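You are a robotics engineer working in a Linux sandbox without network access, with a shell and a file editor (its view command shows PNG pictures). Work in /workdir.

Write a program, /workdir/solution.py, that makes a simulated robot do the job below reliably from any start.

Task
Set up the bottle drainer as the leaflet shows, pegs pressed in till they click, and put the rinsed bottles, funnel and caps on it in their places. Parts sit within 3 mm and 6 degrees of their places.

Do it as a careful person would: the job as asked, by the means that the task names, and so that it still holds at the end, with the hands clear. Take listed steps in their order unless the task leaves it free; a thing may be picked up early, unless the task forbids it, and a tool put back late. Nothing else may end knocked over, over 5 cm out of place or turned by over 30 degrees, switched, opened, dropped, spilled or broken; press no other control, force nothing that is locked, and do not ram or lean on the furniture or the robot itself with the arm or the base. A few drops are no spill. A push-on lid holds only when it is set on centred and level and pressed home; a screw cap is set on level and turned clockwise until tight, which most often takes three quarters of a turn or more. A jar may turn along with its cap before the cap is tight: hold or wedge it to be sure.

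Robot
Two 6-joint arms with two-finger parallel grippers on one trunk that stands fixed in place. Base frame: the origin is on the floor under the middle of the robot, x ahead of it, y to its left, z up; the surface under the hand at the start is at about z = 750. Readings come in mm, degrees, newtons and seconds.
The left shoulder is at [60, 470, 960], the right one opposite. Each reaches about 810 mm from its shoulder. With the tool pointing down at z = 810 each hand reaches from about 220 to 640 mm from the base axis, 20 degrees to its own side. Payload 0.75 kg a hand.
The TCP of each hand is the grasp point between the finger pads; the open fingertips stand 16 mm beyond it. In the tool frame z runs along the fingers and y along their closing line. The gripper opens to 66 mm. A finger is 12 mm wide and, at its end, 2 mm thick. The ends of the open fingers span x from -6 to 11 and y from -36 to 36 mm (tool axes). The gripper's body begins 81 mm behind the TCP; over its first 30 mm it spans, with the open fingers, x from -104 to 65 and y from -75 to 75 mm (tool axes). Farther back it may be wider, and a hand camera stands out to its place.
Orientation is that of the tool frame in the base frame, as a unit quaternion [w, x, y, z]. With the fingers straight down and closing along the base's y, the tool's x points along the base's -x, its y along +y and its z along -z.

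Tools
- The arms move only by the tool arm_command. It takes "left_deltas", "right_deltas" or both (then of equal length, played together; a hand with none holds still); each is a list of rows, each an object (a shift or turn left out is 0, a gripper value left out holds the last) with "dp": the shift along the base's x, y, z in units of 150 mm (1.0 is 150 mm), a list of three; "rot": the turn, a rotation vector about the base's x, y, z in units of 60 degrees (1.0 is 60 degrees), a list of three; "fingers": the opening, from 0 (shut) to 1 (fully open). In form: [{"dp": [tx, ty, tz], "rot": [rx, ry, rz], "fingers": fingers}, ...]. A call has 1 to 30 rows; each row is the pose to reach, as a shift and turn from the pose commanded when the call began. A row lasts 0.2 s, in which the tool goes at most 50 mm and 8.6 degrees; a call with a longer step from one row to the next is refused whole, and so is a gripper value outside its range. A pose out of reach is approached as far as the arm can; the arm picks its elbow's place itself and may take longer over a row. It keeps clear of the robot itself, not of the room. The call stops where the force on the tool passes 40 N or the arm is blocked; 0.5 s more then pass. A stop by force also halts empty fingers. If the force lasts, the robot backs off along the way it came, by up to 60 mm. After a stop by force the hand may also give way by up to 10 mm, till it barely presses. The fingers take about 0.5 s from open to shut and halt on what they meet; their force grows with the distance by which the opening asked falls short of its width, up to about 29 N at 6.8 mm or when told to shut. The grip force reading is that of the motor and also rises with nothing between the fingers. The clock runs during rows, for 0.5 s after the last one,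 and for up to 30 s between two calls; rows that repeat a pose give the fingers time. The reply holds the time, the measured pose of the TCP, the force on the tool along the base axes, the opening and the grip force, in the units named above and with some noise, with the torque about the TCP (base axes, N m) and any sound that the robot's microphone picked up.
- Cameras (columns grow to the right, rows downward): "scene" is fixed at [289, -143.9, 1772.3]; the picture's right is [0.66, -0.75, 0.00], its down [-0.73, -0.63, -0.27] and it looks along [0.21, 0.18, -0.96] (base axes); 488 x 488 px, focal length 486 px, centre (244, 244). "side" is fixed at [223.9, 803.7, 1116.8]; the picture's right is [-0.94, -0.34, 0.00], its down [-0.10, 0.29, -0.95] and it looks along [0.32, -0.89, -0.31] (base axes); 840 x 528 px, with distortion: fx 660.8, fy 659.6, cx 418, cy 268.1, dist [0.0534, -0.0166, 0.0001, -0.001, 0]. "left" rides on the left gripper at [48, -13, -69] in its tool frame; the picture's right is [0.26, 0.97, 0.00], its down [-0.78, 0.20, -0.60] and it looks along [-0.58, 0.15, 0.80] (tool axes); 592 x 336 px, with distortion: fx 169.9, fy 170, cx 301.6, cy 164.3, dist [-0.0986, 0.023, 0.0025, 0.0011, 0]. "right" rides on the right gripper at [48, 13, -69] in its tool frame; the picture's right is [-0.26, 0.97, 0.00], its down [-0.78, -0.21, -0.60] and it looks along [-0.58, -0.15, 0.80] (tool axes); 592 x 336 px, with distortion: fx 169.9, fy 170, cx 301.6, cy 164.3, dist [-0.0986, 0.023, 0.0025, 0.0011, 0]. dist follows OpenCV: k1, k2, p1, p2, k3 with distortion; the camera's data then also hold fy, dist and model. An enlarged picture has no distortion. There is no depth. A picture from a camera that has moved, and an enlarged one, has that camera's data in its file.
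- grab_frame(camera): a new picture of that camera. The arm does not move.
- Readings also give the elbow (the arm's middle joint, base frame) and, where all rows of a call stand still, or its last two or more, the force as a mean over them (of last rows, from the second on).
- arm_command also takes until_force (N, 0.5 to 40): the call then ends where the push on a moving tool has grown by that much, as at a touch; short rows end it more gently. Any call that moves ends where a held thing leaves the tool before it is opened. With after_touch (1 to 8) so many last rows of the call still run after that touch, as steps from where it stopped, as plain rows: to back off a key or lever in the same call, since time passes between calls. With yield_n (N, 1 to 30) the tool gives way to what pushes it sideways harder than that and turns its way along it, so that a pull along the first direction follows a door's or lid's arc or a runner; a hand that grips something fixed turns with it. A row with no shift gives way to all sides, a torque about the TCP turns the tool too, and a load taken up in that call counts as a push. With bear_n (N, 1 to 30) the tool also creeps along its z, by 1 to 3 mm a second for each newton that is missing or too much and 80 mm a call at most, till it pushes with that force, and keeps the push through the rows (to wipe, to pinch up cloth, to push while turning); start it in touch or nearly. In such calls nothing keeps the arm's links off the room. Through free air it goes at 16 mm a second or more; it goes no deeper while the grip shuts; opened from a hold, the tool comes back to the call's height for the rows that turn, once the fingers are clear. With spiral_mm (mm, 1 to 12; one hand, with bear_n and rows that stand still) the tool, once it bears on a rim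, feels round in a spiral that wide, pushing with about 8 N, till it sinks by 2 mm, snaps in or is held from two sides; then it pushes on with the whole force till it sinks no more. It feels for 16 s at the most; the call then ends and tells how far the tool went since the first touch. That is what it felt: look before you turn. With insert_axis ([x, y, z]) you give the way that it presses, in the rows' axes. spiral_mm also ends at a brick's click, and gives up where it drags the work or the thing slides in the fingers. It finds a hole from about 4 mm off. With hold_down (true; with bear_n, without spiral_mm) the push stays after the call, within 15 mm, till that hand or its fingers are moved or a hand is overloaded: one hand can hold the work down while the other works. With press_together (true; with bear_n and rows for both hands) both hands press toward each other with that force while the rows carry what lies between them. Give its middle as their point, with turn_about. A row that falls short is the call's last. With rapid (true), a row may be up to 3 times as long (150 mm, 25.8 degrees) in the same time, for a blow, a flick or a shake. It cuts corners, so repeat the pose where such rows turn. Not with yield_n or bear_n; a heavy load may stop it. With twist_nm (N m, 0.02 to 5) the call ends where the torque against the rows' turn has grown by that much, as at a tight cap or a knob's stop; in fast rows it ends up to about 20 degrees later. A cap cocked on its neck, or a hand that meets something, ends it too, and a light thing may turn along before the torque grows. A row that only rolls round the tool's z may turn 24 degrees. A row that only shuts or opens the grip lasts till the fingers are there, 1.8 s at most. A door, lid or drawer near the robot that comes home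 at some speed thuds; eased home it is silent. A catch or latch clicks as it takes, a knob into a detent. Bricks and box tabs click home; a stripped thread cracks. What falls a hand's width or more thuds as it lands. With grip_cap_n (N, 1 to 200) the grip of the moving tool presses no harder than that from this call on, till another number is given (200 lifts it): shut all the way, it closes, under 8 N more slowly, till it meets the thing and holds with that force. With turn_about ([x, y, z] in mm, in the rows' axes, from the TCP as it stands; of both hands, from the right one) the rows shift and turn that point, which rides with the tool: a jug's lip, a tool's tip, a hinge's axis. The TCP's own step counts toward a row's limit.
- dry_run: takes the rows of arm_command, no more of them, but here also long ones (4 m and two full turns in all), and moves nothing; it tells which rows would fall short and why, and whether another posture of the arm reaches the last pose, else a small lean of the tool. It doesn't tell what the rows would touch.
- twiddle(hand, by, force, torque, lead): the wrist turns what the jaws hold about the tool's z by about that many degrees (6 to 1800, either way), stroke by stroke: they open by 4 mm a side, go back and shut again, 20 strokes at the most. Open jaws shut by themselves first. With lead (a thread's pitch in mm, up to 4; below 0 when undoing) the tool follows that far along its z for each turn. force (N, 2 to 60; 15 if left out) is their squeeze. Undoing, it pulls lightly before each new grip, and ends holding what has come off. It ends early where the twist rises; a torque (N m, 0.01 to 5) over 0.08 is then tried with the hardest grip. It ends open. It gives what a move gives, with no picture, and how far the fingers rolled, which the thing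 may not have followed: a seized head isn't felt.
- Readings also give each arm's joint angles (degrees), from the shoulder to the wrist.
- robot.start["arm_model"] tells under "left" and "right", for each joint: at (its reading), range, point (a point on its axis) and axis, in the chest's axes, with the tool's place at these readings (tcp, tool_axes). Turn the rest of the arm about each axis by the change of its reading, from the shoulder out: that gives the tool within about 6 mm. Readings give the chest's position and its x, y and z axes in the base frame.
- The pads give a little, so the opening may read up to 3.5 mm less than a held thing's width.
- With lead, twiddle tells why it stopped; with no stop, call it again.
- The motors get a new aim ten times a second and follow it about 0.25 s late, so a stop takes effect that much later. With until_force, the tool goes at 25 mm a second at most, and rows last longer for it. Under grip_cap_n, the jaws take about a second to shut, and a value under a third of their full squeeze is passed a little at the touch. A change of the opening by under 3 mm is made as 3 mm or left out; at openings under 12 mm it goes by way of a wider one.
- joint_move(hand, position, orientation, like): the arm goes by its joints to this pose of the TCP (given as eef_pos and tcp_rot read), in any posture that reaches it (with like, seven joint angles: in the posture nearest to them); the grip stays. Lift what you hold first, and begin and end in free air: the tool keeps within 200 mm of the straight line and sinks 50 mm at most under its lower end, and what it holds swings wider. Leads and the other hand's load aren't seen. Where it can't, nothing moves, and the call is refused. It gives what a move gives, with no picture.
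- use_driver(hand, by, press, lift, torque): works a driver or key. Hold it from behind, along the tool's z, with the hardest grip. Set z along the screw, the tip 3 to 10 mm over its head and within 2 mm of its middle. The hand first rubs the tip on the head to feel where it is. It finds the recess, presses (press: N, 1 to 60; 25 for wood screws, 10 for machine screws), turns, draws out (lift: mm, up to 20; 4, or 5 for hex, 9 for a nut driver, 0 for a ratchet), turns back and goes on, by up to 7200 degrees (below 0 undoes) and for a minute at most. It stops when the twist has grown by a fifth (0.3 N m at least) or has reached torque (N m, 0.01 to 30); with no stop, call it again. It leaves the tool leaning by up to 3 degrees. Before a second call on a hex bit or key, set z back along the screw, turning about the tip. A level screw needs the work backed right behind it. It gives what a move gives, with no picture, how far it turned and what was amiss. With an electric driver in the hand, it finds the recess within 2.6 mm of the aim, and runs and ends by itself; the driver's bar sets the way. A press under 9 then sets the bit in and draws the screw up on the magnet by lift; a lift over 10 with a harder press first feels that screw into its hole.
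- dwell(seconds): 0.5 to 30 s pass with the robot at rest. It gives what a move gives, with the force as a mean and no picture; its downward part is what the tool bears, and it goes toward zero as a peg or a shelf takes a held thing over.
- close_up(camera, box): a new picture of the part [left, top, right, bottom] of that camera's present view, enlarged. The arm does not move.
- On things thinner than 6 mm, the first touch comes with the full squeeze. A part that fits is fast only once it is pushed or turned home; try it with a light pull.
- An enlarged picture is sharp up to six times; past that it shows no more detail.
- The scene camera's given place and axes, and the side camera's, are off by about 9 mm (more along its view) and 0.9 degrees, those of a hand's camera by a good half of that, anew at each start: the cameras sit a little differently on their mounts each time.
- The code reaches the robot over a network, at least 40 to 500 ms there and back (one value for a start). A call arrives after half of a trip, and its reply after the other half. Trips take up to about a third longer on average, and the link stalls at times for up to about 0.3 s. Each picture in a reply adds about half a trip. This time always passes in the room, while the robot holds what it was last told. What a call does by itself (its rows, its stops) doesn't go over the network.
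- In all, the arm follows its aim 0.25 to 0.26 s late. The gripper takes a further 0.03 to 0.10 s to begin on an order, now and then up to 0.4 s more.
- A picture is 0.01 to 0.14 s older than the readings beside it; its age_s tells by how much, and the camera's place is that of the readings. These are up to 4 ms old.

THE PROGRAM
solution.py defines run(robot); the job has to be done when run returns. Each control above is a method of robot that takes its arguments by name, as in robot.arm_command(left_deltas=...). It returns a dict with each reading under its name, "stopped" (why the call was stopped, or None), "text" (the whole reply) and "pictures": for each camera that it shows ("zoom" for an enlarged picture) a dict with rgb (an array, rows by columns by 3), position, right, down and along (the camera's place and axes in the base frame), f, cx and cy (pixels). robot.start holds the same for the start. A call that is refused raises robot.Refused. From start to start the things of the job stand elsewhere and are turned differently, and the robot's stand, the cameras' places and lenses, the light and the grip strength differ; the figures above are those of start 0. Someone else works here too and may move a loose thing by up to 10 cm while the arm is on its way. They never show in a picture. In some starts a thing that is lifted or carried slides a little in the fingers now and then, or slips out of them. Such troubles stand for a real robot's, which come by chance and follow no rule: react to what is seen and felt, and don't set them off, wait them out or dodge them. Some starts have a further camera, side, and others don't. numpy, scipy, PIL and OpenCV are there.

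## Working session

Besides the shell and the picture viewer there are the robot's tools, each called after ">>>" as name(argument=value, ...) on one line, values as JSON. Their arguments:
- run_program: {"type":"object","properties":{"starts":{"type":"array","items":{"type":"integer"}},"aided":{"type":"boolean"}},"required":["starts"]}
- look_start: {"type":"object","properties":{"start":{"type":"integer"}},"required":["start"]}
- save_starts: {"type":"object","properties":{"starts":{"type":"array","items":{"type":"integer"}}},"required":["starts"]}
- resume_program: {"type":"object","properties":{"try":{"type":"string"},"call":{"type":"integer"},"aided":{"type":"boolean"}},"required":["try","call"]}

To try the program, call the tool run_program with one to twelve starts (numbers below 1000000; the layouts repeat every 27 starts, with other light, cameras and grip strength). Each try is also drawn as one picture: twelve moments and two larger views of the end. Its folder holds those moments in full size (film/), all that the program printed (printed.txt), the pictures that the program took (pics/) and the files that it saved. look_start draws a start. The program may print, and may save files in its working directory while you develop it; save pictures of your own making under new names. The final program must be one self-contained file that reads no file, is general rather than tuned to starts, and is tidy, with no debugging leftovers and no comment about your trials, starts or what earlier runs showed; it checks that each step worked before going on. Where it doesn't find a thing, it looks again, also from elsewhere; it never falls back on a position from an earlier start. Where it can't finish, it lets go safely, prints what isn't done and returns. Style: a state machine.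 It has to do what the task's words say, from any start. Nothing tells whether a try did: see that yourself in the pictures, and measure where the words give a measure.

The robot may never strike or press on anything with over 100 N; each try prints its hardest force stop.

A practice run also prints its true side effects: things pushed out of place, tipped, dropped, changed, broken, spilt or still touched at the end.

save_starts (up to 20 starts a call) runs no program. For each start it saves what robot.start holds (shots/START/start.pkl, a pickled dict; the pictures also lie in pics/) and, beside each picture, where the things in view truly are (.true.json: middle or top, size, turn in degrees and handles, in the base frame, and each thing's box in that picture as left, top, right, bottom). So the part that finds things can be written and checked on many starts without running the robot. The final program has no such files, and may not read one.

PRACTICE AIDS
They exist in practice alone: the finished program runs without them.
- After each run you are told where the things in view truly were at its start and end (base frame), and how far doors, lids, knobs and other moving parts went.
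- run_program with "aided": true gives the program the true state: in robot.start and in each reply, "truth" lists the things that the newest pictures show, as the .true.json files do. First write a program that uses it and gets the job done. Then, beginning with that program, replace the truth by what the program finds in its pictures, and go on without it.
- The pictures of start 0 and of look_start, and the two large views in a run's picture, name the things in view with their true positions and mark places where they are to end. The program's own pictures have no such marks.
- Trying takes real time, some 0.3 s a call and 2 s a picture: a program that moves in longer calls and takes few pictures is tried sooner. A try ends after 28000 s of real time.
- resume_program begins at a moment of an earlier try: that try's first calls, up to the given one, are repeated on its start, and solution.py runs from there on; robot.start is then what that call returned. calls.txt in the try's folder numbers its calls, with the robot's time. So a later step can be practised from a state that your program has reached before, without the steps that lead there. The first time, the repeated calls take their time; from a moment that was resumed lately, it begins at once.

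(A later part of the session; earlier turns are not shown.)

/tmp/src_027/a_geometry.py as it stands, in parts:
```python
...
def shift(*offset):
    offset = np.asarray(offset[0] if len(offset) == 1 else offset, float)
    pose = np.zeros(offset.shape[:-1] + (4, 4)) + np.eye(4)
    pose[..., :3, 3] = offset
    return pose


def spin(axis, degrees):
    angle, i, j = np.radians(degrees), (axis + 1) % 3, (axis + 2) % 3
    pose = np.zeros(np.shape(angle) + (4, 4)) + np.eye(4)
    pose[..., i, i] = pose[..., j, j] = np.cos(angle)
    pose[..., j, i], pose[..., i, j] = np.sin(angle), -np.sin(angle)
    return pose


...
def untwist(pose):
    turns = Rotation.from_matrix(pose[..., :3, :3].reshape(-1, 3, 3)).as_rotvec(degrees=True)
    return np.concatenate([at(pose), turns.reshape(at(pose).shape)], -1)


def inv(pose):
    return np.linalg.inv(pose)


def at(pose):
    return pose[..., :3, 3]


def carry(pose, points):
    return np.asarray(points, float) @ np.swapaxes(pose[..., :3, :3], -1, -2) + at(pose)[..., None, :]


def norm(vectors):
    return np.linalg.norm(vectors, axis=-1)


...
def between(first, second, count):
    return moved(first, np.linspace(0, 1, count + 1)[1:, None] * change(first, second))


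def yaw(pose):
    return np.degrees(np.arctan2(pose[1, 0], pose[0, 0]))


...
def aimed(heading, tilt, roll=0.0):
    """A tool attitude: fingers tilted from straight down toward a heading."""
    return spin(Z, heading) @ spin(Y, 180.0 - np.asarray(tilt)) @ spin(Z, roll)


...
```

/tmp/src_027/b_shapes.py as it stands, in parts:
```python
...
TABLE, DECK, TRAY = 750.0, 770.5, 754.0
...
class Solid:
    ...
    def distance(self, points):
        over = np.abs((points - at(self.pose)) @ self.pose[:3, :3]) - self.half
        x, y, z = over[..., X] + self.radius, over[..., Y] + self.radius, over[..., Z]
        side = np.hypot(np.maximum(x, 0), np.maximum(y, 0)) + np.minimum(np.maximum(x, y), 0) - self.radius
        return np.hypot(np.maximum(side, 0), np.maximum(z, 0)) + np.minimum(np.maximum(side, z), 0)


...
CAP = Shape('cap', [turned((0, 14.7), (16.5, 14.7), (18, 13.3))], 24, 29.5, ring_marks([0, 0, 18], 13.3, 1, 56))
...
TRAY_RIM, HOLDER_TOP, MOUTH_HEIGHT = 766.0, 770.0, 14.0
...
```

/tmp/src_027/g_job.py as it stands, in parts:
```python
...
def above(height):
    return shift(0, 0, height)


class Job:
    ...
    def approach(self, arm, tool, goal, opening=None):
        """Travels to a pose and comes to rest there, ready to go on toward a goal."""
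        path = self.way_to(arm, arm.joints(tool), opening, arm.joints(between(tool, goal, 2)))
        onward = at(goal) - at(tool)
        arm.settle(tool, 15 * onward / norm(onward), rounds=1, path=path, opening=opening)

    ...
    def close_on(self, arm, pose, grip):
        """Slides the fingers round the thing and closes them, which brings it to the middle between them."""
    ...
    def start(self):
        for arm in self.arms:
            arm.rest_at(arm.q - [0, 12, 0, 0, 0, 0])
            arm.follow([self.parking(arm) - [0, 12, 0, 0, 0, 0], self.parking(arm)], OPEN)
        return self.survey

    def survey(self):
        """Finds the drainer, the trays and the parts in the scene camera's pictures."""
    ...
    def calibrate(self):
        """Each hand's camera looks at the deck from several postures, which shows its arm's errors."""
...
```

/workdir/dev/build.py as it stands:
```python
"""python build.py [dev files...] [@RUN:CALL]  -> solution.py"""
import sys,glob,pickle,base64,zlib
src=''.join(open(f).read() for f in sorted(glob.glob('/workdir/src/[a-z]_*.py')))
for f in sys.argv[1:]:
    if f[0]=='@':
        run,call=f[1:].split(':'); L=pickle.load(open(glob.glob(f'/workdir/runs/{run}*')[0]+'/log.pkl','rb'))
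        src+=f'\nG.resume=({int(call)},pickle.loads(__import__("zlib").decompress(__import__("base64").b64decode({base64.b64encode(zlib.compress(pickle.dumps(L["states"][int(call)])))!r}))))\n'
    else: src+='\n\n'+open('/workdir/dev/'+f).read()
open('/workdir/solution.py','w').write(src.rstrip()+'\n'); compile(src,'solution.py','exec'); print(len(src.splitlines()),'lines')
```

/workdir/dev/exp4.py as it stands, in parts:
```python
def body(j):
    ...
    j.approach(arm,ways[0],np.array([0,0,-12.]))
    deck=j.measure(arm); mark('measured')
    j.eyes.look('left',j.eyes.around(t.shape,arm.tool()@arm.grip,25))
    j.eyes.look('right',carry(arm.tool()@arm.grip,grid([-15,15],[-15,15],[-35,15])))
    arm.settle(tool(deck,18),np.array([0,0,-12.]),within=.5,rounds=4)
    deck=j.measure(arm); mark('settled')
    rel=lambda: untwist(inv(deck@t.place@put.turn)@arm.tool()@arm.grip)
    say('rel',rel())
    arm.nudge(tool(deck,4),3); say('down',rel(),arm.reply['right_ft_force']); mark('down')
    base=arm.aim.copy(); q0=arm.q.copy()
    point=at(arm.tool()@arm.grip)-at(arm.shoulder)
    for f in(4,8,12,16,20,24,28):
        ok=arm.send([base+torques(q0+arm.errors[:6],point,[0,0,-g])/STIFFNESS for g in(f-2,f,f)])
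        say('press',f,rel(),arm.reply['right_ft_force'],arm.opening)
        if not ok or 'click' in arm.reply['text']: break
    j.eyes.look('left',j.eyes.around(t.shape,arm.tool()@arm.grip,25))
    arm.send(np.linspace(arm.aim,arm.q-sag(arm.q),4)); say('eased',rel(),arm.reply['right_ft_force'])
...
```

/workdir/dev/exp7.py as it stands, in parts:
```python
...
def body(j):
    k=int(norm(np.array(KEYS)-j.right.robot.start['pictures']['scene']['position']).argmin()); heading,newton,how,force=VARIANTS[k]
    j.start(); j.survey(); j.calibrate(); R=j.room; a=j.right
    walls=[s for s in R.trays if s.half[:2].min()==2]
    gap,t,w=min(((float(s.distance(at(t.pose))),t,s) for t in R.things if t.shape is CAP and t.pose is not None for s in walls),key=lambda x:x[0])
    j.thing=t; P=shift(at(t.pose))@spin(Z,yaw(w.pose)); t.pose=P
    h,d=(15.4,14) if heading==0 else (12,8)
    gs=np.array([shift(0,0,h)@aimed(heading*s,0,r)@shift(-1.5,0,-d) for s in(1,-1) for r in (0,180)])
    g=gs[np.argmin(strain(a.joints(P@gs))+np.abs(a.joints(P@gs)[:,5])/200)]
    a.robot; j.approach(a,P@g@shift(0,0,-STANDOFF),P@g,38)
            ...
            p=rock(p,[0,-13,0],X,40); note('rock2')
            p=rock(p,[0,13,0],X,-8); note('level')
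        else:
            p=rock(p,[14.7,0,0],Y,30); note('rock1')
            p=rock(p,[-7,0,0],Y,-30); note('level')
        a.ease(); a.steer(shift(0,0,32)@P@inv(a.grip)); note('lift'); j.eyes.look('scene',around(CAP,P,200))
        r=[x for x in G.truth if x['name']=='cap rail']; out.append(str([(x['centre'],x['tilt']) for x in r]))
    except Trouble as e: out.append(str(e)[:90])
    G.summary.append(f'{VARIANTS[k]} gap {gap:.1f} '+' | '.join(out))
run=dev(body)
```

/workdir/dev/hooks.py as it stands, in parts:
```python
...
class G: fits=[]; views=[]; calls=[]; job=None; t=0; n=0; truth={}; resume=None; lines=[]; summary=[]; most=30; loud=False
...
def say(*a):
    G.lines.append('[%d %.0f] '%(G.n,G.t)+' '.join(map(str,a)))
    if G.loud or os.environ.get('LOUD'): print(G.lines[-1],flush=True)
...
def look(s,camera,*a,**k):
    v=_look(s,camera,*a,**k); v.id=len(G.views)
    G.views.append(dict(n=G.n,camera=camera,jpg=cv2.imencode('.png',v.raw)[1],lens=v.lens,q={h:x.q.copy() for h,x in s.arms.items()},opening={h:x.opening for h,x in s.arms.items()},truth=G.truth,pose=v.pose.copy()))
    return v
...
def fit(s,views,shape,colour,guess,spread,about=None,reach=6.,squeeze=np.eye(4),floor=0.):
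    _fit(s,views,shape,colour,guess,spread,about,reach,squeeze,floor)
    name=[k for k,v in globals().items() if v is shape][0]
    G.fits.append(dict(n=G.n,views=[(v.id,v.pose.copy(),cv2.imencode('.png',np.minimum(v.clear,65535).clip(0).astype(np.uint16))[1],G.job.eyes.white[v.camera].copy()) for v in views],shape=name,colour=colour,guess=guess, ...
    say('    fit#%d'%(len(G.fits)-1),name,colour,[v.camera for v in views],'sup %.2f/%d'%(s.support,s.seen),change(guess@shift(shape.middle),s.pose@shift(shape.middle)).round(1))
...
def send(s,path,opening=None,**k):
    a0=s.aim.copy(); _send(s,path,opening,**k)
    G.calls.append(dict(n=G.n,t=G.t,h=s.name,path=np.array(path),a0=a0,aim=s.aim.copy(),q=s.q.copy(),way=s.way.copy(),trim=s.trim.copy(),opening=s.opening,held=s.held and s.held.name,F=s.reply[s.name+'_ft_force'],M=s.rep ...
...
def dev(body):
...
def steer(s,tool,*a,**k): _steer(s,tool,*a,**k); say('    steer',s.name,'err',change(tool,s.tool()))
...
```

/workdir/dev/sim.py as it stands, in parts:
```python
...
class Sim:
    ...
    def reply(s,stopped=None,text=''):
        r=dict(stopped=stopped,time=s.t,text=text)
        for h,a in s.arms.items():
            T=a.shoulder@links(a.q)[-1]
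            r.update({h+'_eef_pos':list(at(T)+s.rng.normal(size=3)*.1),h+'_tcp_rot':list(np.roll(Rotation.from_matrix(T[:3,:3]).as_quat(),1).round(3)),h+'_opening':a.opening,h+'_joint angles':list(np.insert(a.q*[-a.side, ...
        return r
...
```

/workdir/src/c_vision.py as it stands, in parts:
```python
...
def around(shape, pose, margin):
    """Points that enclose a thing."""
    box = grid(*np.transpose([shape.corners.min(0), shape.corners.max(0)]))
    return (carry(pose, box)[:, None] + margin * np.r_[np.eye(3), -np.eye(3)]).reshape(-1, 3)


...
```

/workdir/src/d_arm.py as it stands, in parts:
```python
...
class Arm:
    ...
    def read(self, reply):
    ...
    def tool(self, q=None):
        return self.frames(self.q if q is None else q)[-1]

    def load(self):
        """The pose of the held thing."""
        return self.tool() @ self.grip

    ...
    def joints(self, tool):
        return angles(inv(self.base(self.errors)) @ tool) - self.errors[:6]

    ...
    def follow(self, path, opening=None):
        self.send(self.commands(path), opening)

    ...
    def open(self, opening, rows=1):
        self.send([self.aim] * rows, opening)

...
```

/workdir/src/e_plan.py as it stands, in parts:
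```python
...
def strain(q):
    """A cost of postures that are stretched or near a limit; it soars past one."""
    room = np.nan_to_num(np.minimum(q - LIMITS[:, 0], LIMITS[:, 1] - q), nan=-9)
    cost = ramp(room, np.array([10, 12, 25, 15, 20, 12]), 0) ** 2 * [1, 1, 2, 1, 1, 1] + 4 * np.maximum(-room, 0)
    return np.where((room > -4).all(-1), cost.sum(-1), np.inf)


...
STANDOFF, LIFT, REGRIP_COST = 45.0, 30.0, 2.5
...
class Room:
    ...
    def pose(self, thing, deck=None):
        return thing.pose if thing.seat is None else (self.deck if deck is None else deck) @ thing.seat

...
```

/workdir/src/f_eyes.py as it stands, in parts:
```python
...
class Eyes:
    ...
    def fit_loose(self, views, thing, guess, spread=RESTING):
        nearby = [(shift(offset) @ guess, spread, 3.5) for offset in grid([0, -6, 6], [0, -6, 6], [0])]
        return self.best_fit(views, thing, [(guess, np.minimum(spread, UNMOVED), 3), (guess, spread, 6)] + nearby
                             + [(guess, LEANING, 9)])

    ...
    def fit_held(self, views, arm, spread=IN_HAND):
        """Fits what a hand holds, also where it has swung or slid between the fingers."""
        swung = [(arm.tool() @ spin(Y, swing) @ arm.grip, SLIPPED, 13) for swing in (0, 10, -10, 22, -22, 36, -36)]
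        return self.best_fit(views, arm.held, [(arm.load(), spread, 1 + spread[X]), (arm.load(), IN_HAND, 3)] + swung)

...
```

>>> run_program(starts=[2016,2043,2070,2097,2124,2151], aided=true)

```text
start 2016: the program ran to its end; ended at 87 s after 47 calls; force stops 1, the hardest at 41 N; side effects: dry parts is still touched; dry cap2 is still touched; picture: runs/032_start2016/film.png
truly, at the start (base frame, mm): bottle drainer middle [395.0, -150.0, 762.0], turned -90.0 degrees; cap rail middle [363.0, -449.0, 768.0], turned -88.0 degrees; rinsed pink bottle middle [452.0, 207.0, 771.0], turned -90.0 degrees; rinsed cap middle [260.0, -284.0, 759.0], turned -117.0 degrees; rinsed green bottle middle [452.0, 132.0, 771.0], turned -90.0 degrees; rinsed cap middle [295.0, -404.0, 763.0], turned -88.0 degrees; rinsed orange bottle middle [298.0, 132.0, 769.0], turned -90.0 degrees; rinsed cap middle [252.0, -403.0, 764.0], turned -88.0 degrees; rinsed purple bottle middle [298.0, 57.0, 769.0], turned -90.0 degrees; rinsed cap middle [299.0, -500.0, 763.0], turned -88.0 degrees; rinsed yellow bottle middle [298.0, 207.0, 769.0], turned -90.0 degrees; rinsed cap middle [301.0, -548.0, 763.0], turned -88.0 degrees; small funnel middle [460.0, 58.0, 787.0], turned -90.0 degrees; long peg middle [421.0, -347.0, 830.0], turned -88.0 degrees; long peg middle [423.0, -387.0, 830.0], turned -88.0 degrees; long peg middle [424.0, -427.0, 830.0], turned -88.0 degrees
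truly, at the end (base frame, mm): bottle drainer middle [395.0, -150.0, 762.0], turned -90.0 degrees; cap rail middle [366.0, -450.0, 768.0], turned -87.0 degrees; rinsed pink bottle middle [452.0, 207.0, 771.0], turned -90.0 degrees; rinsed cap middle [260.0, -284.0, 759.0], turned -117.0 degrees; rinsed green bottle middle [452.0, 132.0, 771.0], turned -90.0 degrees; rinsed cap middle [298.0, -405.0, 763.0], turned -87.0 degrees; rinsed orange bottle middle [298.0, 132.0, 769.0], turned -90.0 degrees; rinsed cap middle [255.0, -406.0, 764.0], turned -87.0 degrees; rinsed purple bottle middle [298.0, 57.0, 769.0], turned -90.0 degrees; rinsed cap middle [302.0, -501.0, 763.0], turned -87.0 degrees; rinsed yellow bottle middle [298.0, 207.0, 769.0], turned -90.0 degrees; rinsed cap middle [305.0, -549.0, 763.0], turned -87.0 degrees; small funnel middle [460.0, 58.0, 787.0], turned -90.0 degrees; long peg middle [423.0, -347.0, 830.0], turned -87.0 degrees; long peg middle [425.0, -387.0, 830.0], turned -87.0 degrees; long peg middle [427.0, -427.0, 830.0], turned -87.0 degrees
SUMMARY done 0/18; (38, 200, 'plane', 12) gap -0.1 grip [-5 -4  1] t0 o28.5 rail z768 t0 | r0 [-6 -5  1] t0 o29.6 rail z768 t0 | r1 [-3 -6  1] t1 o31.6 rail z768 t0 | the right arm did not get there: stopped in row 4 (right hand): the force on the tool pass

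start 2043: the program ran to its end; ended at 89 s after 45 calls; force stops 1, the hardest at 44 N; side effects: dry parts is still touched; dry cap2 is still touched; picture: runs/032_start2043/film.png
truly, at the start (base frame, mm): bottle drainer middle [395.0, -150.0, 762.0], turned -90.0 degrees; cap rail middle [363.0, -449.0, 768.0], turned -88.0 degrees; rinsed pink bottle middle [452.0, 207.0, 771.0], turned -90.0 degrees; rinsed cap middle [260.0, -284.0, 759.0], turned -117.0 degrees; rinsed green bottle middle [452.0, 132.0, 771.0], turned -90.0 degrees; rinsed cap middle [295.0, -404.0, 763.0], turned -88.0 degrees; rinsed orange bottle middle [298.0, 132.0, 769.0], turned -90.0 degrees; rinsed cap middle [252.0, -403.0, 764.0], turned -88.0 degrees; rinsed purple bottle middle [298.0, 57.0, 769.0], turned -90.0 degrees; rinsed cap middle [299.0, -500.0, 763.0], turned -88.0 degrees; rinsed yellow bottle middle [298.0, 207.0, 769.0], turned -90.0 degrees; rinsed cap middle [301.0, -548.0, 763.0], turned -88.0 degrees; small funnel middle [460.0, 58.0, 787.0], turned -90.0 degrees; long peg middle [421.0, -347.0, 830.0], turned -88.0 degrees; long peg middle [423.0, -387.0, 830.0], turned -88.0 degrees; long peg middle [424.0, -427.0, 830.0], turned -88.0 degrees
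truly, at the end (base frame, mm): bottle drainer middle [395.0, -150.0, 762.0], turned -90.0 degrees; cap rail middle [364.0, -449.0, 768.0], turned -88.0 degrees; rinsed pink bottle middle [452.0, 207.0, 771.0], turned -90.0 degrees; rinsed cap middle [260.0, -284.0, 759.0], turned -117.0 degrees; rinsed green bottle middle [452.0, 132.0, 771.0], turned -90.0 degrees; rinsed cap middle [296.0, -404.0, 763.0], turned -88.0 degrees; rinsed orange bottle middle [298.0, 132.0, 769.0], turned -90.0 degrees; rinsed cap middle [253.0, -403.0, 764.0], turned -88.0 degrees; rinsed purple bottle middle [298.0, 57.0, 769.0], turned -90.0 degrees; rinsed cap middle [300.0, -500.0, 763.0], turned -88.0 degrees; rinsed yellow bottle middle [298.0, 207.0, 769.0], turned -90.0 degrees; rinsed cap middle [302.0, -548.0, 763.0], turned -88.0 degrees; small funnel middle [460.0, 58.0, 787.0], turned -90.0 degrees; long peg middle [422.0, -347.0, 830.0], turned -88.0 degrees; long peg middle [423.0, -387.0, 830.0], turned -88.0 degrees; long peg middle [425.0, -426.0, 830.0], turned -88.0 degrees
SUMMARY done 0/18; (38, 200, 'plane', 20) gap -1.7 grip [-6 -3  1] t0 o28.1 rail z768 t0 | r0 [-6 -3  1] t0 o29.6 rail z768 t0 | the right arm did not get there: stopped in row 4 (right hand): the force on the tool pass

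start 2070: the program ran to its end; ended at 106 s after 50 calls; force stops 1, the hardest at 40 N; side effects: dry parts is still touched; dry cap2 is still touched; picture: runs/032_start2070/film.png
truly, at the start (base frame, mm): bottle drainer middle [395.0, -150.0, 762.0], turned -90.0 degrees; cap rail middle [363.0, -449.0, 768.0], turned -88.0 degrees; rinsed pink bottle middle [453.0, 207.0, 771.0], turned -90.0 degrees; rinsed cap middle [260.0, -284.0, 759.0], turned -117.0 degrees; rinsed green bottle middle [453.0, 132.0, 771.0], turned -90.0 degrees; rinsed cap middle [295.0, -404.0, 763.0], turned -88.0 degrees; rinsed orange bottle middle [298.0, 132.0, 769.0], turned -90.0 degrees; rinsed cap middle [252.0, -404.0, 764.0], turned -88.0 degrees; rinsed purple bottle middle [298.0, 57.0, 769.0], turned -90.0 degrees; rinsed cap middle [299.0, -500.0, 763.0], turned -88.0 degrees; rinsed yellow bottle middle [298.0, 207.0, 769.0], turned -90.0 degrees; rinsed cap middle [301.0, -548.0, 763.0], turned -88.0 degrees; small funnel middle [460.0, 58.0, 787.0], turned -90.0 degrees; long peg middle [421.0, -347.0, 830.0], turned -88.0 degrees; long peg middle [423.0, -387.0, 830.0], turned -88.0 degrees; long peg middle [424.0, -427.0, 830.0], turned -88.0 degrees
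truly, at the end (base frame, mm): bottle drainer middle [395.0, -150.0, 762.0], turned -90.0 degrees; cap rail middle [365.0, -450.0, 768.0], turned -88.0 degrees; rinsed pink bottle middle [453.0, 207.0, 771.0], turned -90.0 degrees; rinsed cap middle [260.0, -284.0, 759.0], turned -117.0 degrees; rinsed green bottle middle [453.0, 132.0, 771.0], turned -90.0 degrees; rinsed cap middle [297.0, -405.0, 763.0], turned -88.0 degrees; rinsed orange bottle middle [298.0, 132.0, 769.0], turned -90.0 degrees; rinsed cap middle [254.0, -405.0, 764.0], turned -88.0 degrees; rinsed purple bottle middle [298.0, 57.0, 769.0], turned -90.0 degrees; rinsed cap middle [301.0, -501.0, 763.0], turned -88.0 degrees; rinsed yellow bottle middle [298.0, 207.0, 769.0], turned -90.0 degrees; rinsed cap middle [303.0, -549.0, 763.0], turned -88.0 degrees; small funnel middle [460.0, 58.0, 787.0], turned -90.0 degrees; long peg middle [422.0, -348.0, 830.0], turned -88.0 degrees; long peg middle [424.0, -388.0, 830.0], turned -88.0 degrees; long peg middle [426.0, -428.0, 830.0], turned -88.0 degrees
SUMMARY done 0/18; (45, 200, 'plane', 16) gap -0.1 grip [-6 -4  1] t0 o28.4 rail z768 t0 | r0 [-6 -4  1] t0 o29.6 rail z768 t0 | r1 [-4 -5  1] t1 o31.2 rail z768 t0 | the right arm did not get there: stopped in row 2 (right hand): the force on the tool pass

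start 2097: the program ran to its end; ended at 179 s after 59 calls; force stops 0; side effects: dry cap2 is still touched; picture: runs/032_start2097/film.png
truly, at the start (base frame, mm): bottle drainer middle [395.0, -150.0, 762.0], turned -90.0 degrees; cap rail middle [363.0, -449.0, 768.0], turned -88.0 degrees; rinsed pink bottle middle [453.0, 207.0, 771.0], turned -90.0 degrees; rinsed cap middle [260.0, -284.0, 759.0], turned -117.0 degrees; rinsed green bottle middle [453.0, 132.0, 771.0], turned -90.0 degrees; rinsed cap middle [295.0, -404.0, 763.0], turned -88.0 degrees; rinsed orange bottle middle [298.0, 132.0, 769.0], turned -90.0 degrees; rinsed cap middle [252.0, -404.0, 764.0], turned -88.0 degrees; rinsed purple bottle middle [298.0, 57.0, 769.0], turned -90.0 degrees; rinsed cap middle [299.0, -500.0, 763.0], turned -88.0 degrees; rinsed yellow bottle middle [298.0, 207.0, 769.0], turned -90.0 degrees; rinsed cap middle [301.0, -548.0, 763.0], turned -88.0 degrees; small funnel middle [460.0, 58.0, 787.0], turned -90.0 degrees; long peg middle [421.0, -347.0, 830.0], turned -88.0 degrees; long peg middle [423.0, -387.0, 830.0], turned -88.0 degrees; long peg middle [424.0, -427.0, 830.0], turned -88.0 degrees
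truly, at the end (base frame, mm): bottle drainer middle [395.0, -150.0, 762.0], turned -90.0 degrees; cap rail middle [361.0, -450.0, 775.0], turned -88.0 degrees; rinsed pink bottle middle [453.0, 207.0, 771.0], turned -90.0 degrees; rinsed cap middle [260.0, -284.0, 759.0], turned -117.0 degrees; rinsed green bottle middle [453.0, 132.0, 771.0], turned -90.0 degrees; rinsed cap middle [293.0, -404.0, 774.0], turned -88.0 degrees; rinsed orange bottle middle [298.0, 132.0, 769.0], turned -90.0 degrees; rinsed cap middle [250.0, -405.0, 778.0], turned -88.0 degrees; rinsed purple bottle middle [298.0, 57.0, 769.0], turned -90.0 degrees; rinsed cap middle [297.0, -500.0, 775.0], turned -88.0 degrees; rinsed yellow bottle middle [298.0, 207.0, 769.0], turned -90.0 degrees; rinsed cap middle [299.0, -548.0, 775.0], turned -88.0 degrees; small funnel middle [460.0, 58.0, 787.0], turned -90.0 degrees; long peg middle [422.0, -346.0, 832.0], turned -88.0 degrees; long peg middle [424.0, -386.0, 832.0], turned -88.0 degrees; long peg middle [426.0, -426.0, 833.0], turned -88.0 degrees
SUMMARY done 0/18; (38, 200, 'creep', 14) gap -0.4 grip [-6 -3  1] t0 o28.3 rail z768 t0 | r [-6 -5  1] t0 o30.2 rail z768 t0 | wait [-6 -5  1] t1 o30.2 rail z768 t0 | wait [-6 -5  1] t2 o30.2 rail z768 t0 | wait [-6 -5  1] t3 o30.2 rail z768 t0 | level [-6 -5  1] t2 o28.3 rail z768 t0 | lift [-8 -5 15] t4 o28.4 rail z775 t4 | [([361.0, -450.0, 775.0], 4)]

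start 2124: the program ran to its end; ended at 100 s after 46 calls; force stops 1, the hardest at 52 N; side effects: dry parts is still touched; dry cap2 is still touched; picture: runs/032_start2124/film.png
truly, at the start (base frame, mm): bottle drainer middle [395.0, -150.0, 762.0], turned -90.0 degrees; cap rail middle [363.0, -449.0, 768.0], turned -88.0 degrees; rinsed pink bottle middle [453.0, 207.0, 771.0], turned -90.0 degrees; rinsed cap middle [260.0, -284.0, 759.0], turned -117.0 degrees; rinsed green bottle middle [453.0, 132.0, 771.0], turned -90.0 degrees; rinsed cap middle [295.0, -404.0, 763.0], turned -88.0 degrees; rinsed orange bottle middle [298.0, 132.0, 769.0], turned -90.0 degrees; rinsed cap middle [252.0, -404.0, 764.0], turned -88.0 degrees; rinsed purple bottle middle [298.0, 57.0, 769.0], turned -90.0 degrees; rinsed cap middle [299.0, -500.0, 763.0], turned -88.0 degrees; rinsed yellow bottle middle [298.0, 207.0, 769.0], turned -90.0 degrees; rinsed cap middle [301.0, -548.0, 763.0], turned -88.0 degrees; small funnel middle [460.0, 58.0, 787.0], turned -90.0 degrees; long peg middle [421.0, -347.0, 830.0], turned -88.0 degrees; long peg middle [423.0, -387.0, 830.0], turned -88.0 degrees; long peg middle [424.0, -427.0, 830.0], turned -88.0 degrees
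truly, at the end (base frame, mm): bottle drainer middle [395.0, -150.0, 762.0], turned -90.0 degrees; cap rail middle [363.0, -449.0, 768.0], turned -88.0 degrees; rinsed pink bottle middle [453.0, 207.0, 771.0], turned -90.0 degrees; rinsed cap middle [260.0, -284.0, 759.0], turned -117.0 degrees; rinsed green bottle middle [453.0, 132.0, 771.0], turned -90.0 degrees; rinsed cap middle [295.0, -404.0, 763.0], turned -88.0 degrees; rinsed orange bottle middle [298.0, 132.0, 769.0], turned -90.0 degrees; rinsed cap middle [252.0, -404.0, 764.0], turned -88.0 degrees; rinsed purple bottle middle [298.0, 57.0, 769.0], turned -90.0 degrees; rinsed cap middle [299.0, -500.0, 763.0], turned -88.0 degrees; rinsed yellow bottle middle [298.0, 207.0, 769.0], turned -90.0 degrees; rinsed cap middle [301.0, -548.0, 763.0], turned -88.0 degrees; small funnel middle [460.0, 58.0, 787.0], turned -90.0 degrees; long peg middle [421.0, -347.0, 830.0], turned -88.0 degrees; long peg middle [423.0, -387.0, 830.0], turned -88.0 degrees; long peg middle [424.0, -427.0, 830.0], turned -88.0 degrees
SUMMARY done 0/18; (45, 200, 'wiggle', 16) gap -1.0 grip [-6 -4  1] t0 o28.6 rail z768 t0 | the right arm did not get there: stopped in row 5 (right hand): the force on the tool pass

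start 2151: the program ran to its end; ended at 89 s after 45 calls; force stops 1, the hardest at 64 N; side effects: dry parts is still touched; dry cap2 is still touched; picture: runs/032_start2151/film.png
truly, at the start (base frame, mm): bottle drainer middle [395.0, -150.0, 762.0], turned -90.0 degrees; cap rail middle [363.0, -449.0, 768.0], turned -88.0 degrees; rinsed pink bottle middle [453.0, 207.0, 771.0], turned -90.0 degrees; rinsed cap middle [260.0, -284.0, 759.0], turned -117.0 degrees; rinsed green bottle middle [453.0, 132.0, 771.0], turned -90.0 degrees; rinsed cap middle [295.0, -404.0, 763.0], turned -88.0 degrees; rinsed orange bottle middle [298.0, 132.0, 769.0], turned -90.0 degrees; rinsed cap middle [252.0, -404.0, 764.0], turned -88.0 degrees; rinsed purple bottle middle [298.0, 57.0, 769.0], turned -90.0 degrees; rinsed cap middle [299.0, -500.0, 763.0], turned -88.0 degrees; rinsed yellow bottle middle [298.0, 207.0, 769.0], turned -90.0 degrees; rinsed cap middle [301.0, -548.0, 763.0], turned -88.0 degrees; small funnel middle [460.0, 58.0, 787.0], turned -90.0 degrees; long peg middle [421.0, -347.0, 830.0], turned -88.0 degrees; long peg middle [423.0, -387.0, 830.0], turned -88.0 degrees; long peg middle [424.0, -427.0, 830.0], turned -88.0 degrees
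truly, at the end (base frame, mm): bottle drainer middle [395.0, -150.0, 762.0], turned -90.0 degrees; cap rail middle [363.0, -449.0, 768.0], turned -88.0 degrees; rinsed pink bottle middle [453.0, 207.0, 771.0], turned -90.0 degrees; rinsed cap middle [260.0, -284.0, 759.0], turned -117.0 degrees; rinsed green bottle middle [453.0, 132.0, 771.0], turned -90.0 degrees; rinsed cap middle [295.0, -404.0, 763.0], turned -88.0 degrees; rinsed orange bottle middle [298.0, 132.0, 769.0], turned -90.0 degrees; rinsed cap middle [252.0, -404.0, 764.0], turned -88.0 degrees; rinsed purple bottle middle [298.0, 57.0, 769.0], turned -90.0 degrees; rinsed cap middle [299.0, -500.0, 763.0], turned -88.0 degrees; rinsed yellow bottle middle [298.0, 207.0, 769.0], turned -90.0 degrees; rinsed cap middle [301.0, -548.0, 763.0], turned -88.0 degrees; small funnel middle [460.0, 58.0, 787.0], turned -90.0 degrees; long peg middle [421.0, -347.0, 830.0], turned -88.0 degrees; long peg middle [422.0, -387.0, 830.0], turned -88.0 degrees; long peg middle [424.0, -427.0, 830.0], turned -88.0 degrees
SUMMARY done 0/18; (38, 200, 'wiggle', 16) gap 0.1 grip [-6 -3  1] t0 o28.5 rail z768 t0 | the right arm did not get there: stopped in row 4 (right hand): the force on the tool pass
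```

```bash
cd /workdir/dev; export OMP_NUM_THREADS=1 OPENBLAS_NUM_THREADS=1; cat > exp9.py <<'EOF'
KEYS=[]
VARIANTS=[(16,16,2.5),(22,22,2.5),(6,20,2.5),(12,24,2.5),(2,14,2.5),(6,20,4.5)]*2
def astride(self, pose):
    walls = [solid for solid in self.trays if solid.distance(np.r_[at(pose)[:2], TRAY_RIM]) < 6]
    if not walls or pose[Z, Z] < .98 or pose[Z, 3] > TRAY + 4:
        return None
    poses = shift(*at(pose)[:2], TRAY) @ spin(Z, yaw(walls[0].pose) + np.arange(4) * 90)
    return max(poses, key=lambda way: np.subtract(*map(self.floor, carry(way, [[15, 0, 0], [-15, 0, 0]]))))
def levered(side, lean, ahead, way):
    height = .23 * (lean if way > 0 else 52 - lean)
    return above(height + 9) @ spin(X, side * (lean + way * np.asarray(ahead))) @ above(-9)
def body(j):
    k=int(norm(np.array(KEYS)-j.right.robot.start['pictures']['scene']['position']).argmin()); low,high,tip=VARIANTS[k]
    j.start(); j.survey(); j.calibrate(); R=j.room; a=j.right
    t,P=[(t,astride(R,t.pose)) for t in R.things if t.shape is CAP and t.pose is not None and astride(R,t.pose) is not None][0]
    j.thing=t; t.pose=P; side=1
    gs=np.array([above(tip+9)@aimed(-42*side,0,r)@shift(-1.5,0,-8) for r in (0,180)])
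    ways=np.array([[P@levered(side,l,x,w)@g for l,x,w in((0,0,1),(26,high,1),(0,high,-1))] for g in gs])
    say('strain',strain(a.joints(ways))); g=gs[np.argmin(strain(a.joints(ways)).max(-1))]
    j.approach(a,P@g@shift(0,0,-STANDOFF),P@g,38)
    view=j.eyes.look('right',around(CAP,P,25)); P=astride(R,j.eyes.fit_loose([view],t,P).pose)
    out=[]; t0=G.t; G.count=0
    def note(name):
        c=min((x for x in G.truth if x['name']=='rinsed cap'),key=lambda x:norm(x['centre']-at(P))); r=[x for x in G.truth if x['name']=='cap rail']
        s='%s z%d t%d'%(name,c['centre'][2]-764,c['tilt'])+('/%d'%r[0]['tilt'] if r and r[0]['tilt'] else '')
        say('NOTE %.0f'%(G.t-t0),s,c['centre'],'o',a.opening,'F',a.reply['right_ft_force'],'M',a.reply['right_wrist_torque'],'grip',untwist(g@a.grip).round(1))
        if G.count%3==0 or name=='lift': out.append('%.0fs %s'%(G.t-t0,s))
        G.count+=1
    try:
        j.close_on(a,P,g); a.send([a.aim],0,grip_cap_n=200); lean=0
        for way,goal in ((1,26),(-1,-3)):
            while way*(lean-goal)<0 and G.t-t0<800:
                now=a.tool()
                if low==high:
                    a.follow(a.joints(between(now,P@levered(side,lean,high,way)@g,8))); a.robot.dwell(seconds=22)
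                else:
                    path=a.joints(P@levered(side,lean,np.linspace(low,high,26),way)@g)
                    a.follow(a.joints(between(now,P@levered(side,lean,low,way)@g,4)))
                    for n in range(3): a.follow(np.r_[path[[17,8,0]],path] if n else path)
                guess=P@levered(side,lean,0,way); a.grip=inv(a.tool())@guess
                view=j.eyes.look('right',around(CAP,guess,30)); fit=j.eyes.fit_held([view],a,[3,3,3,8,8,3])
                a.grip=inv(a.tool())@fit.pose; up=(inv(P)@fit.pose)[:3,Z]
                lean=float(np.clip(np.degrees(np.arcsin(-side*up[Y])),-10,32)); note('%.0f(%.2f)'%(lean,fit.support))
        a.steer(shift(0,0,22)@P@g); j.eyes.look('right',around(CAP,a.load(),80)); note('lift')
    except Trouble as e: out.append(str(e)[:130])
    G.summary.append(f'{VARIANTS[k]} '+' | '.join(out))
run=dev(body)
EOF
python - <<'EOF'
k=open('exp7.py').readline(); s=open('exp9.py').read().replace('KEYS=[]\n',k); open('exp9.py','w').write(s)
EOF
python build.py hooks.py exp9.py; sed -n 70,140p sim.py
```

```text
2249 lines
        for r in rows:
            T=moved(C,np.r_[np.array(r['dp'])*150,np.array(r['rot'])*60]); d=change(last,T); last=T
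            assert norm(d[:3])<=50 and norm(d[3:])<=8.6,d
            text+=s.step(a,T,r.get('fingers')); s.t+=.2
        a.cmd=T; s.t+=.8
        if s.n in s.events: s.events[s.n](s)
        return s.reply(text=text)
    def joint_move(s,hand,position,orientation,like):
        a=s.arms[hand]; T=shift(position); T[:3,:3]=Rotation.from_quat(np.roll(orientation,-1)).as_matrix(); a.cmd=T; s.step(a,T,None); s.t+=2.5; return s.reply()
    def render(s,cam,box):
        p={k:v for k,v in s.start['pictures'][cam].items() if k not in('dist','rgb')}; H,W=s.start['pictures'][cam]['rgb'].shape[:2]
        if box is not None:
            assert box[0]>=0 and box[1]>=0 and box[2]<=W and box[3]<=H,box
            z=W/(box[2]-box[0]); p.update(f=p['f']*z,fy=p['f']*z,cx=(p['cx']-box[0])*z,cy=(p['cy']-box[1])*z)
        big=dict(p,f=p['f']*2,fy=p.get('fy',p['f'])*2,cx=p['cx']*2,cy=p['cy']*2,rgb=np.zeros((2*H,2*W,3),np.uint8))
        v=View(big,s.scene if cam=='scene' else s.arms[cam].camera(),1); im=v.raw; im[:]=np.array([.65,.44,.19])*210
        def hull(P,c):
            u,d=v.project(P)
            if (d>12).sum()>2: cv2.fillConvexPoly(im,cv2.convexHull(np.round(u[d>12]*16).astype(np.int32)),tuple(np.array(c)*210.),shift=4)
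        D=s.room.deck; hull(carry(s.tray,PARTS_TRAY.corners),(.35,.48,.73)); hull(carry(s.dark,BOTTLE_TRAY.corners),(.25,.25,.26)); hull(carry(s.holder,HOLDER.corners),(.25,.25,.26))
        hull(carry(D,np.r_[DRAINER.corners,DRAINER.corners-[0,0,25]]),(.5,.44,.4)); hull(carry(D,DRAINER.corners),(1,1,1)); a=np.arange(48)*np.pi/24; ring=np.c_[np.cos(a),np.sin(a),0*a]
        for h in HOLES:
            for r,c in((10.2,.45),(8,1),(4.4,.3)): hull(carry(D,h+r*ring),(c,)*3)
        for y in np.outer([1,-1],[27.8,41,54.2]).ravel(): hull(carry(D,grid(np.linspace(-39,87,20),[y-2,y+2],[0])),(.68,)*3)
        items=[(carry(s.room.pose(t),pc.corners),COL[t.colour] if t.shape is not CAP or cam=='scene' else(.8,.8,.8),t.shape is RAIL) for t in s.room.things for pc in t.shape.pieces]
        sph=grid([-1,0,1],[-1,0,1],[-1,0,1]); sph=sph[norm(sph)>0]; sph/=norm(sph)[:,None]
        items+=[(b[:3]+b[3]*sph,(.2,.2,.2),False) for x in s.arms.values() for b in x.balls(load=False) if norm(b[:3]-at(v.pose))>b[3]+25]
        for P,c,low in sorted(items,key=lambda i:-norm(i[0].mean(0)-at(v.pose))-150*i[2]): hull(P,c)
        p['rgb']=np.clip(cv2.GaussianBlur(cv2.resize(im,(W,H),interpolation=cv2.INTER_AREA),(0,0),.7)+s.rng.normal(size=(H,W,3))*2,0,255).astype(np.uint8); s.t+=.4; s.n+=1
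        return p
    def grab_frame(s,camera): return dict(pictures={camera:s.render(camera,None)})
    def close_up(s,camera,box): return dict(pictures={'zoom':s.render(camera,box)})
if __name__=='__main__':
    import importlib.util
    os.makedirs('/tmp/simrun',exist_ok=True); os.chdir('/tmp/simrun')
    spec=importlib.util.spec_from_file_location('solution','/workdir/solution.py'); m=importlib.util.module_from_spec(spec); spec.loader.exec_module(m)
    s=Sim(int(sys.argv[1])); t=time.time(); m.run(s)
    print('SIM end: time %.0f calls %d cpu %.0f; unplaced'%(s.t,s.n,time.time()-t),[t.name for t in s.room.things if t.seat is None])
    if '-e' in sys.argv:
        for a in s.arms.values(): print(a.name,a.errors)
```

```bash
cd /workdir; ls; ls dev; ls runs | tail -20; wc -l solution.py src/*.py; cat dev/exp9.py
```

```text
dev
pics
runs
shots
solution.py
src
start0
v
008_start13.pkl
008_start22.pkl
all.py
an1.py
an10.py
an11.py
an12.py
an13.py
an2.py
an20.py
an21.py
an22.py
an23.py
an24.py
an25.py
an26.py
an27.py
an28.py
an29.py
an3.py
an30.py
an31.py
an32.py
an4.py
an5.py
an6.py
an7.py
an8.py
an9.py
base0.py
bench.py
bench2.py
bench3.py
bl.py
bot.py
build.py
calb.py
calb2.py
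capst.py
d1.py
d2.py
d3.py
d4.py
dbg3.py
deck.py
drop.py
drops.py
e027.txt
e1.py
e2.py
e3.py
e4.py
e5.py
e6.py
e7.py
e8.py
ed.py
edit1.py
ends.py
exp1.py
exp2.py
exp3.py
exp4.py
exp5.py
exp6.py
exp7.py
exp8.py
exp9.py
fake.py
fin.py
geo.py
h103.py
h103b.py
hooks.py
lib.py
logv.py
lowsup.py
multi.py
pegs.py
plan2.py
plan3.py
plan4.py
q83.py
r103.py
r59.py
r59b.py
r63.py
r83.py
regr.py
replay.py
series.py
sf1.py
sf2.py
sf3.py
shapefit.py
sim.py
sim2.py
stats.py
surv.py
t1.py
t2.py
t3.py
t4.py
t5.py
t6.py
t7.py
tr.sh
trb.py
unused.py
util.py
x41.py
yawb.py
yawc.py
yawt.py
028_start130
028_start131
031_start2016
031_start2043
031_start2070
031_start2097
031_start2124
031_start2151
031_start2178
031_start2205
031_start2232
031_start2259
031_start2286
031_start2313
032_start2016
032_start2043
032_start2070
032_start2097
032_start2124
032_start2151
  2249 solution.py
   104 src/a_geometry.py
   210 src/b_shapes.py
   302 src/c_vision.py
   260 src/d_arm.py
   482 src/e_plan.py
   235 src/f_eyes.py
   476 src/g_job.py
  4318 total
KEYS=[[30.4, -70.8, 1760.2], [-35.9, -148.5, 1741.2], [446.4, -611.8, 2062.7], [28.3, -89.6, 1761.5], [347.9, -231.7, 1803.0], [-8.3, -109.5, 1750.3], [608.0, -294.7, 1739.0], [365.3, -562.2, 2088.8], [9.3, 234.9, 2053.4], [1.1, -204.9, 1754.7], [-5.9, -129.7, 1752.4], [522.2, -571.5, 2065.3]]
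VARIANTS=[(16,16,2.5),(22,22,2.5),(6,20,2.5),(12,24,2.5),(2,14,2.5),(6,20,4.5)]*2
def astride(self, pose):
    walls = [solid for solid in self.trays if solid.distance(np.r_[at(pose)[:2], TRAY_RIM]) < 6]
    if not walls or pose[Z, Z] < .98 or pose[Z, 3] > TRAY + 4:
        return None
    poses = shift(*at(pose)[:2], TRAY) @ spin(Z, yaw(walls[0].pose) + np.arange(4) * 90)
    return max(poses, key=lambda way: np.subtract(*map(self.floor, carry(way, [[15, 0, 0], [-15, 0, 0]]))))
def levered(side, lean, ahead, way):
    height = .23 * (lean if way > 0 else 52 - lean)
    return above(height + 9) @ spin(X, side * (lean + way * np.asarray(ahead))) @ above(-9)
def body(j):
    k=int(norm(np.array(KEYS)-j.right.robot.start['pictures']['scene']['position']).argmin()); low,high,tip=VARIANTS[k]
    j.start(); j.survey(); j.calibrate(); R=j.room; a=j.right
    t,P=[(t,astride(R,t.pose)) for t in R.things if t.shape is CAP and t.pose is not None and astride(R,t.pose) is not None][0]
    j.thing=t; t.pose=P; side=1
    gs=np.array([above(tip+9)@aimed(-42*side,0,r)@shift(-1.5,0,-8) for r in (0,180)])
    ways=np.array([[P@levered(side,l,x,w)@g for l,x,w in((0,0,1),(26,high,1),(0,high,-1))] for g in gs])
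    say('strain',strain(a.joints(ways))); g=gs[np.argmin(strain(a.joints(ways)).max(-1))]
    j.approach(a,P@g@shift(0,0,-STANDOFF),P@g,38)
    view=j.eyes.look('right',around(CAP,P,25)); P=astride(R,j.eyes.fit_loose([view],t,P).pose)
    out=[]; t0=G.t; G.count=0
    def note(name):
        c=min((x for x in G.truth if x['name']=='rinsed cap'),key=lambda x:norm(x['centre']-at(P))); r=[x for x in G.truth if x['name']=='cap rail']
        s='%s z%d t%d'%(name,c['centre'][2]-764,c['tilt'])+('/%d'%r[0]['tilt'] if r and r[0]['tilt'] else '')
        say('NOTE %.0f'%(G.t-t0),s,c['centre'],'o',a.opening,'F',a.reply['right_ft_force'],'M',a.reply['right_wrist_torque'],'grip',untwist(g@a.grip).round(1))
        if G.count%3==0 or name=='lift': out.append('%.0fs %s'%(G.t-t0,s))
        G.count+=1
    try:
        j.close_on(a,P,g); a.send([a.aim],0,grip_cap_n=200); lean=0
        for way,goal in ((1,26),(-1,-3)):
            while way*(lean-goal)<0 and G.t-t0<800:
                now=a.tool()
                if low==high:
                    a.follow(a.joints(between(now,P@levered(side,lean,high,way)@g,8))); a.robot.dwell(seconds=22)
                else:
                    path=a.joints(P@levered(side,lean,np.linspace(low,high,26),way)@g)
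                    a.follow(a.joints(between(now,P@levered(side,lean,low,way)@g,4)))
                    for n in range(3): a.follow(np.r_[path[[17,8,0]],path] if n else path)
                guess=P@levered(side,lean,0,way); a.grip=inv(a.tool())@guess
                view=j.eyes.look('right',around(CAP,guess,30)); fit=j.eyes.fit_held([view],a,[3,3,3,8,8,3])
                a.grip=inv(a.tool())@fit.pose; up=(inv(P)@fit.pose)[:3,Z]
                lean=float(np.clip(np.degrees(np.arcsin(-side*up[Y])),-10,32)); note('%.0f(%.2f)'%(lean,fit.support))
        a.steer(shift(0,0,22)@P@g); j.eyes.look('right',around(CAP,a.load(),80)); note('lift')
    except Trouble as e: out.append(str(e)[:130])
    G.summary.append(f'{VARIANTS[k]} '+' | '.join(out))
run=dev(body)
```

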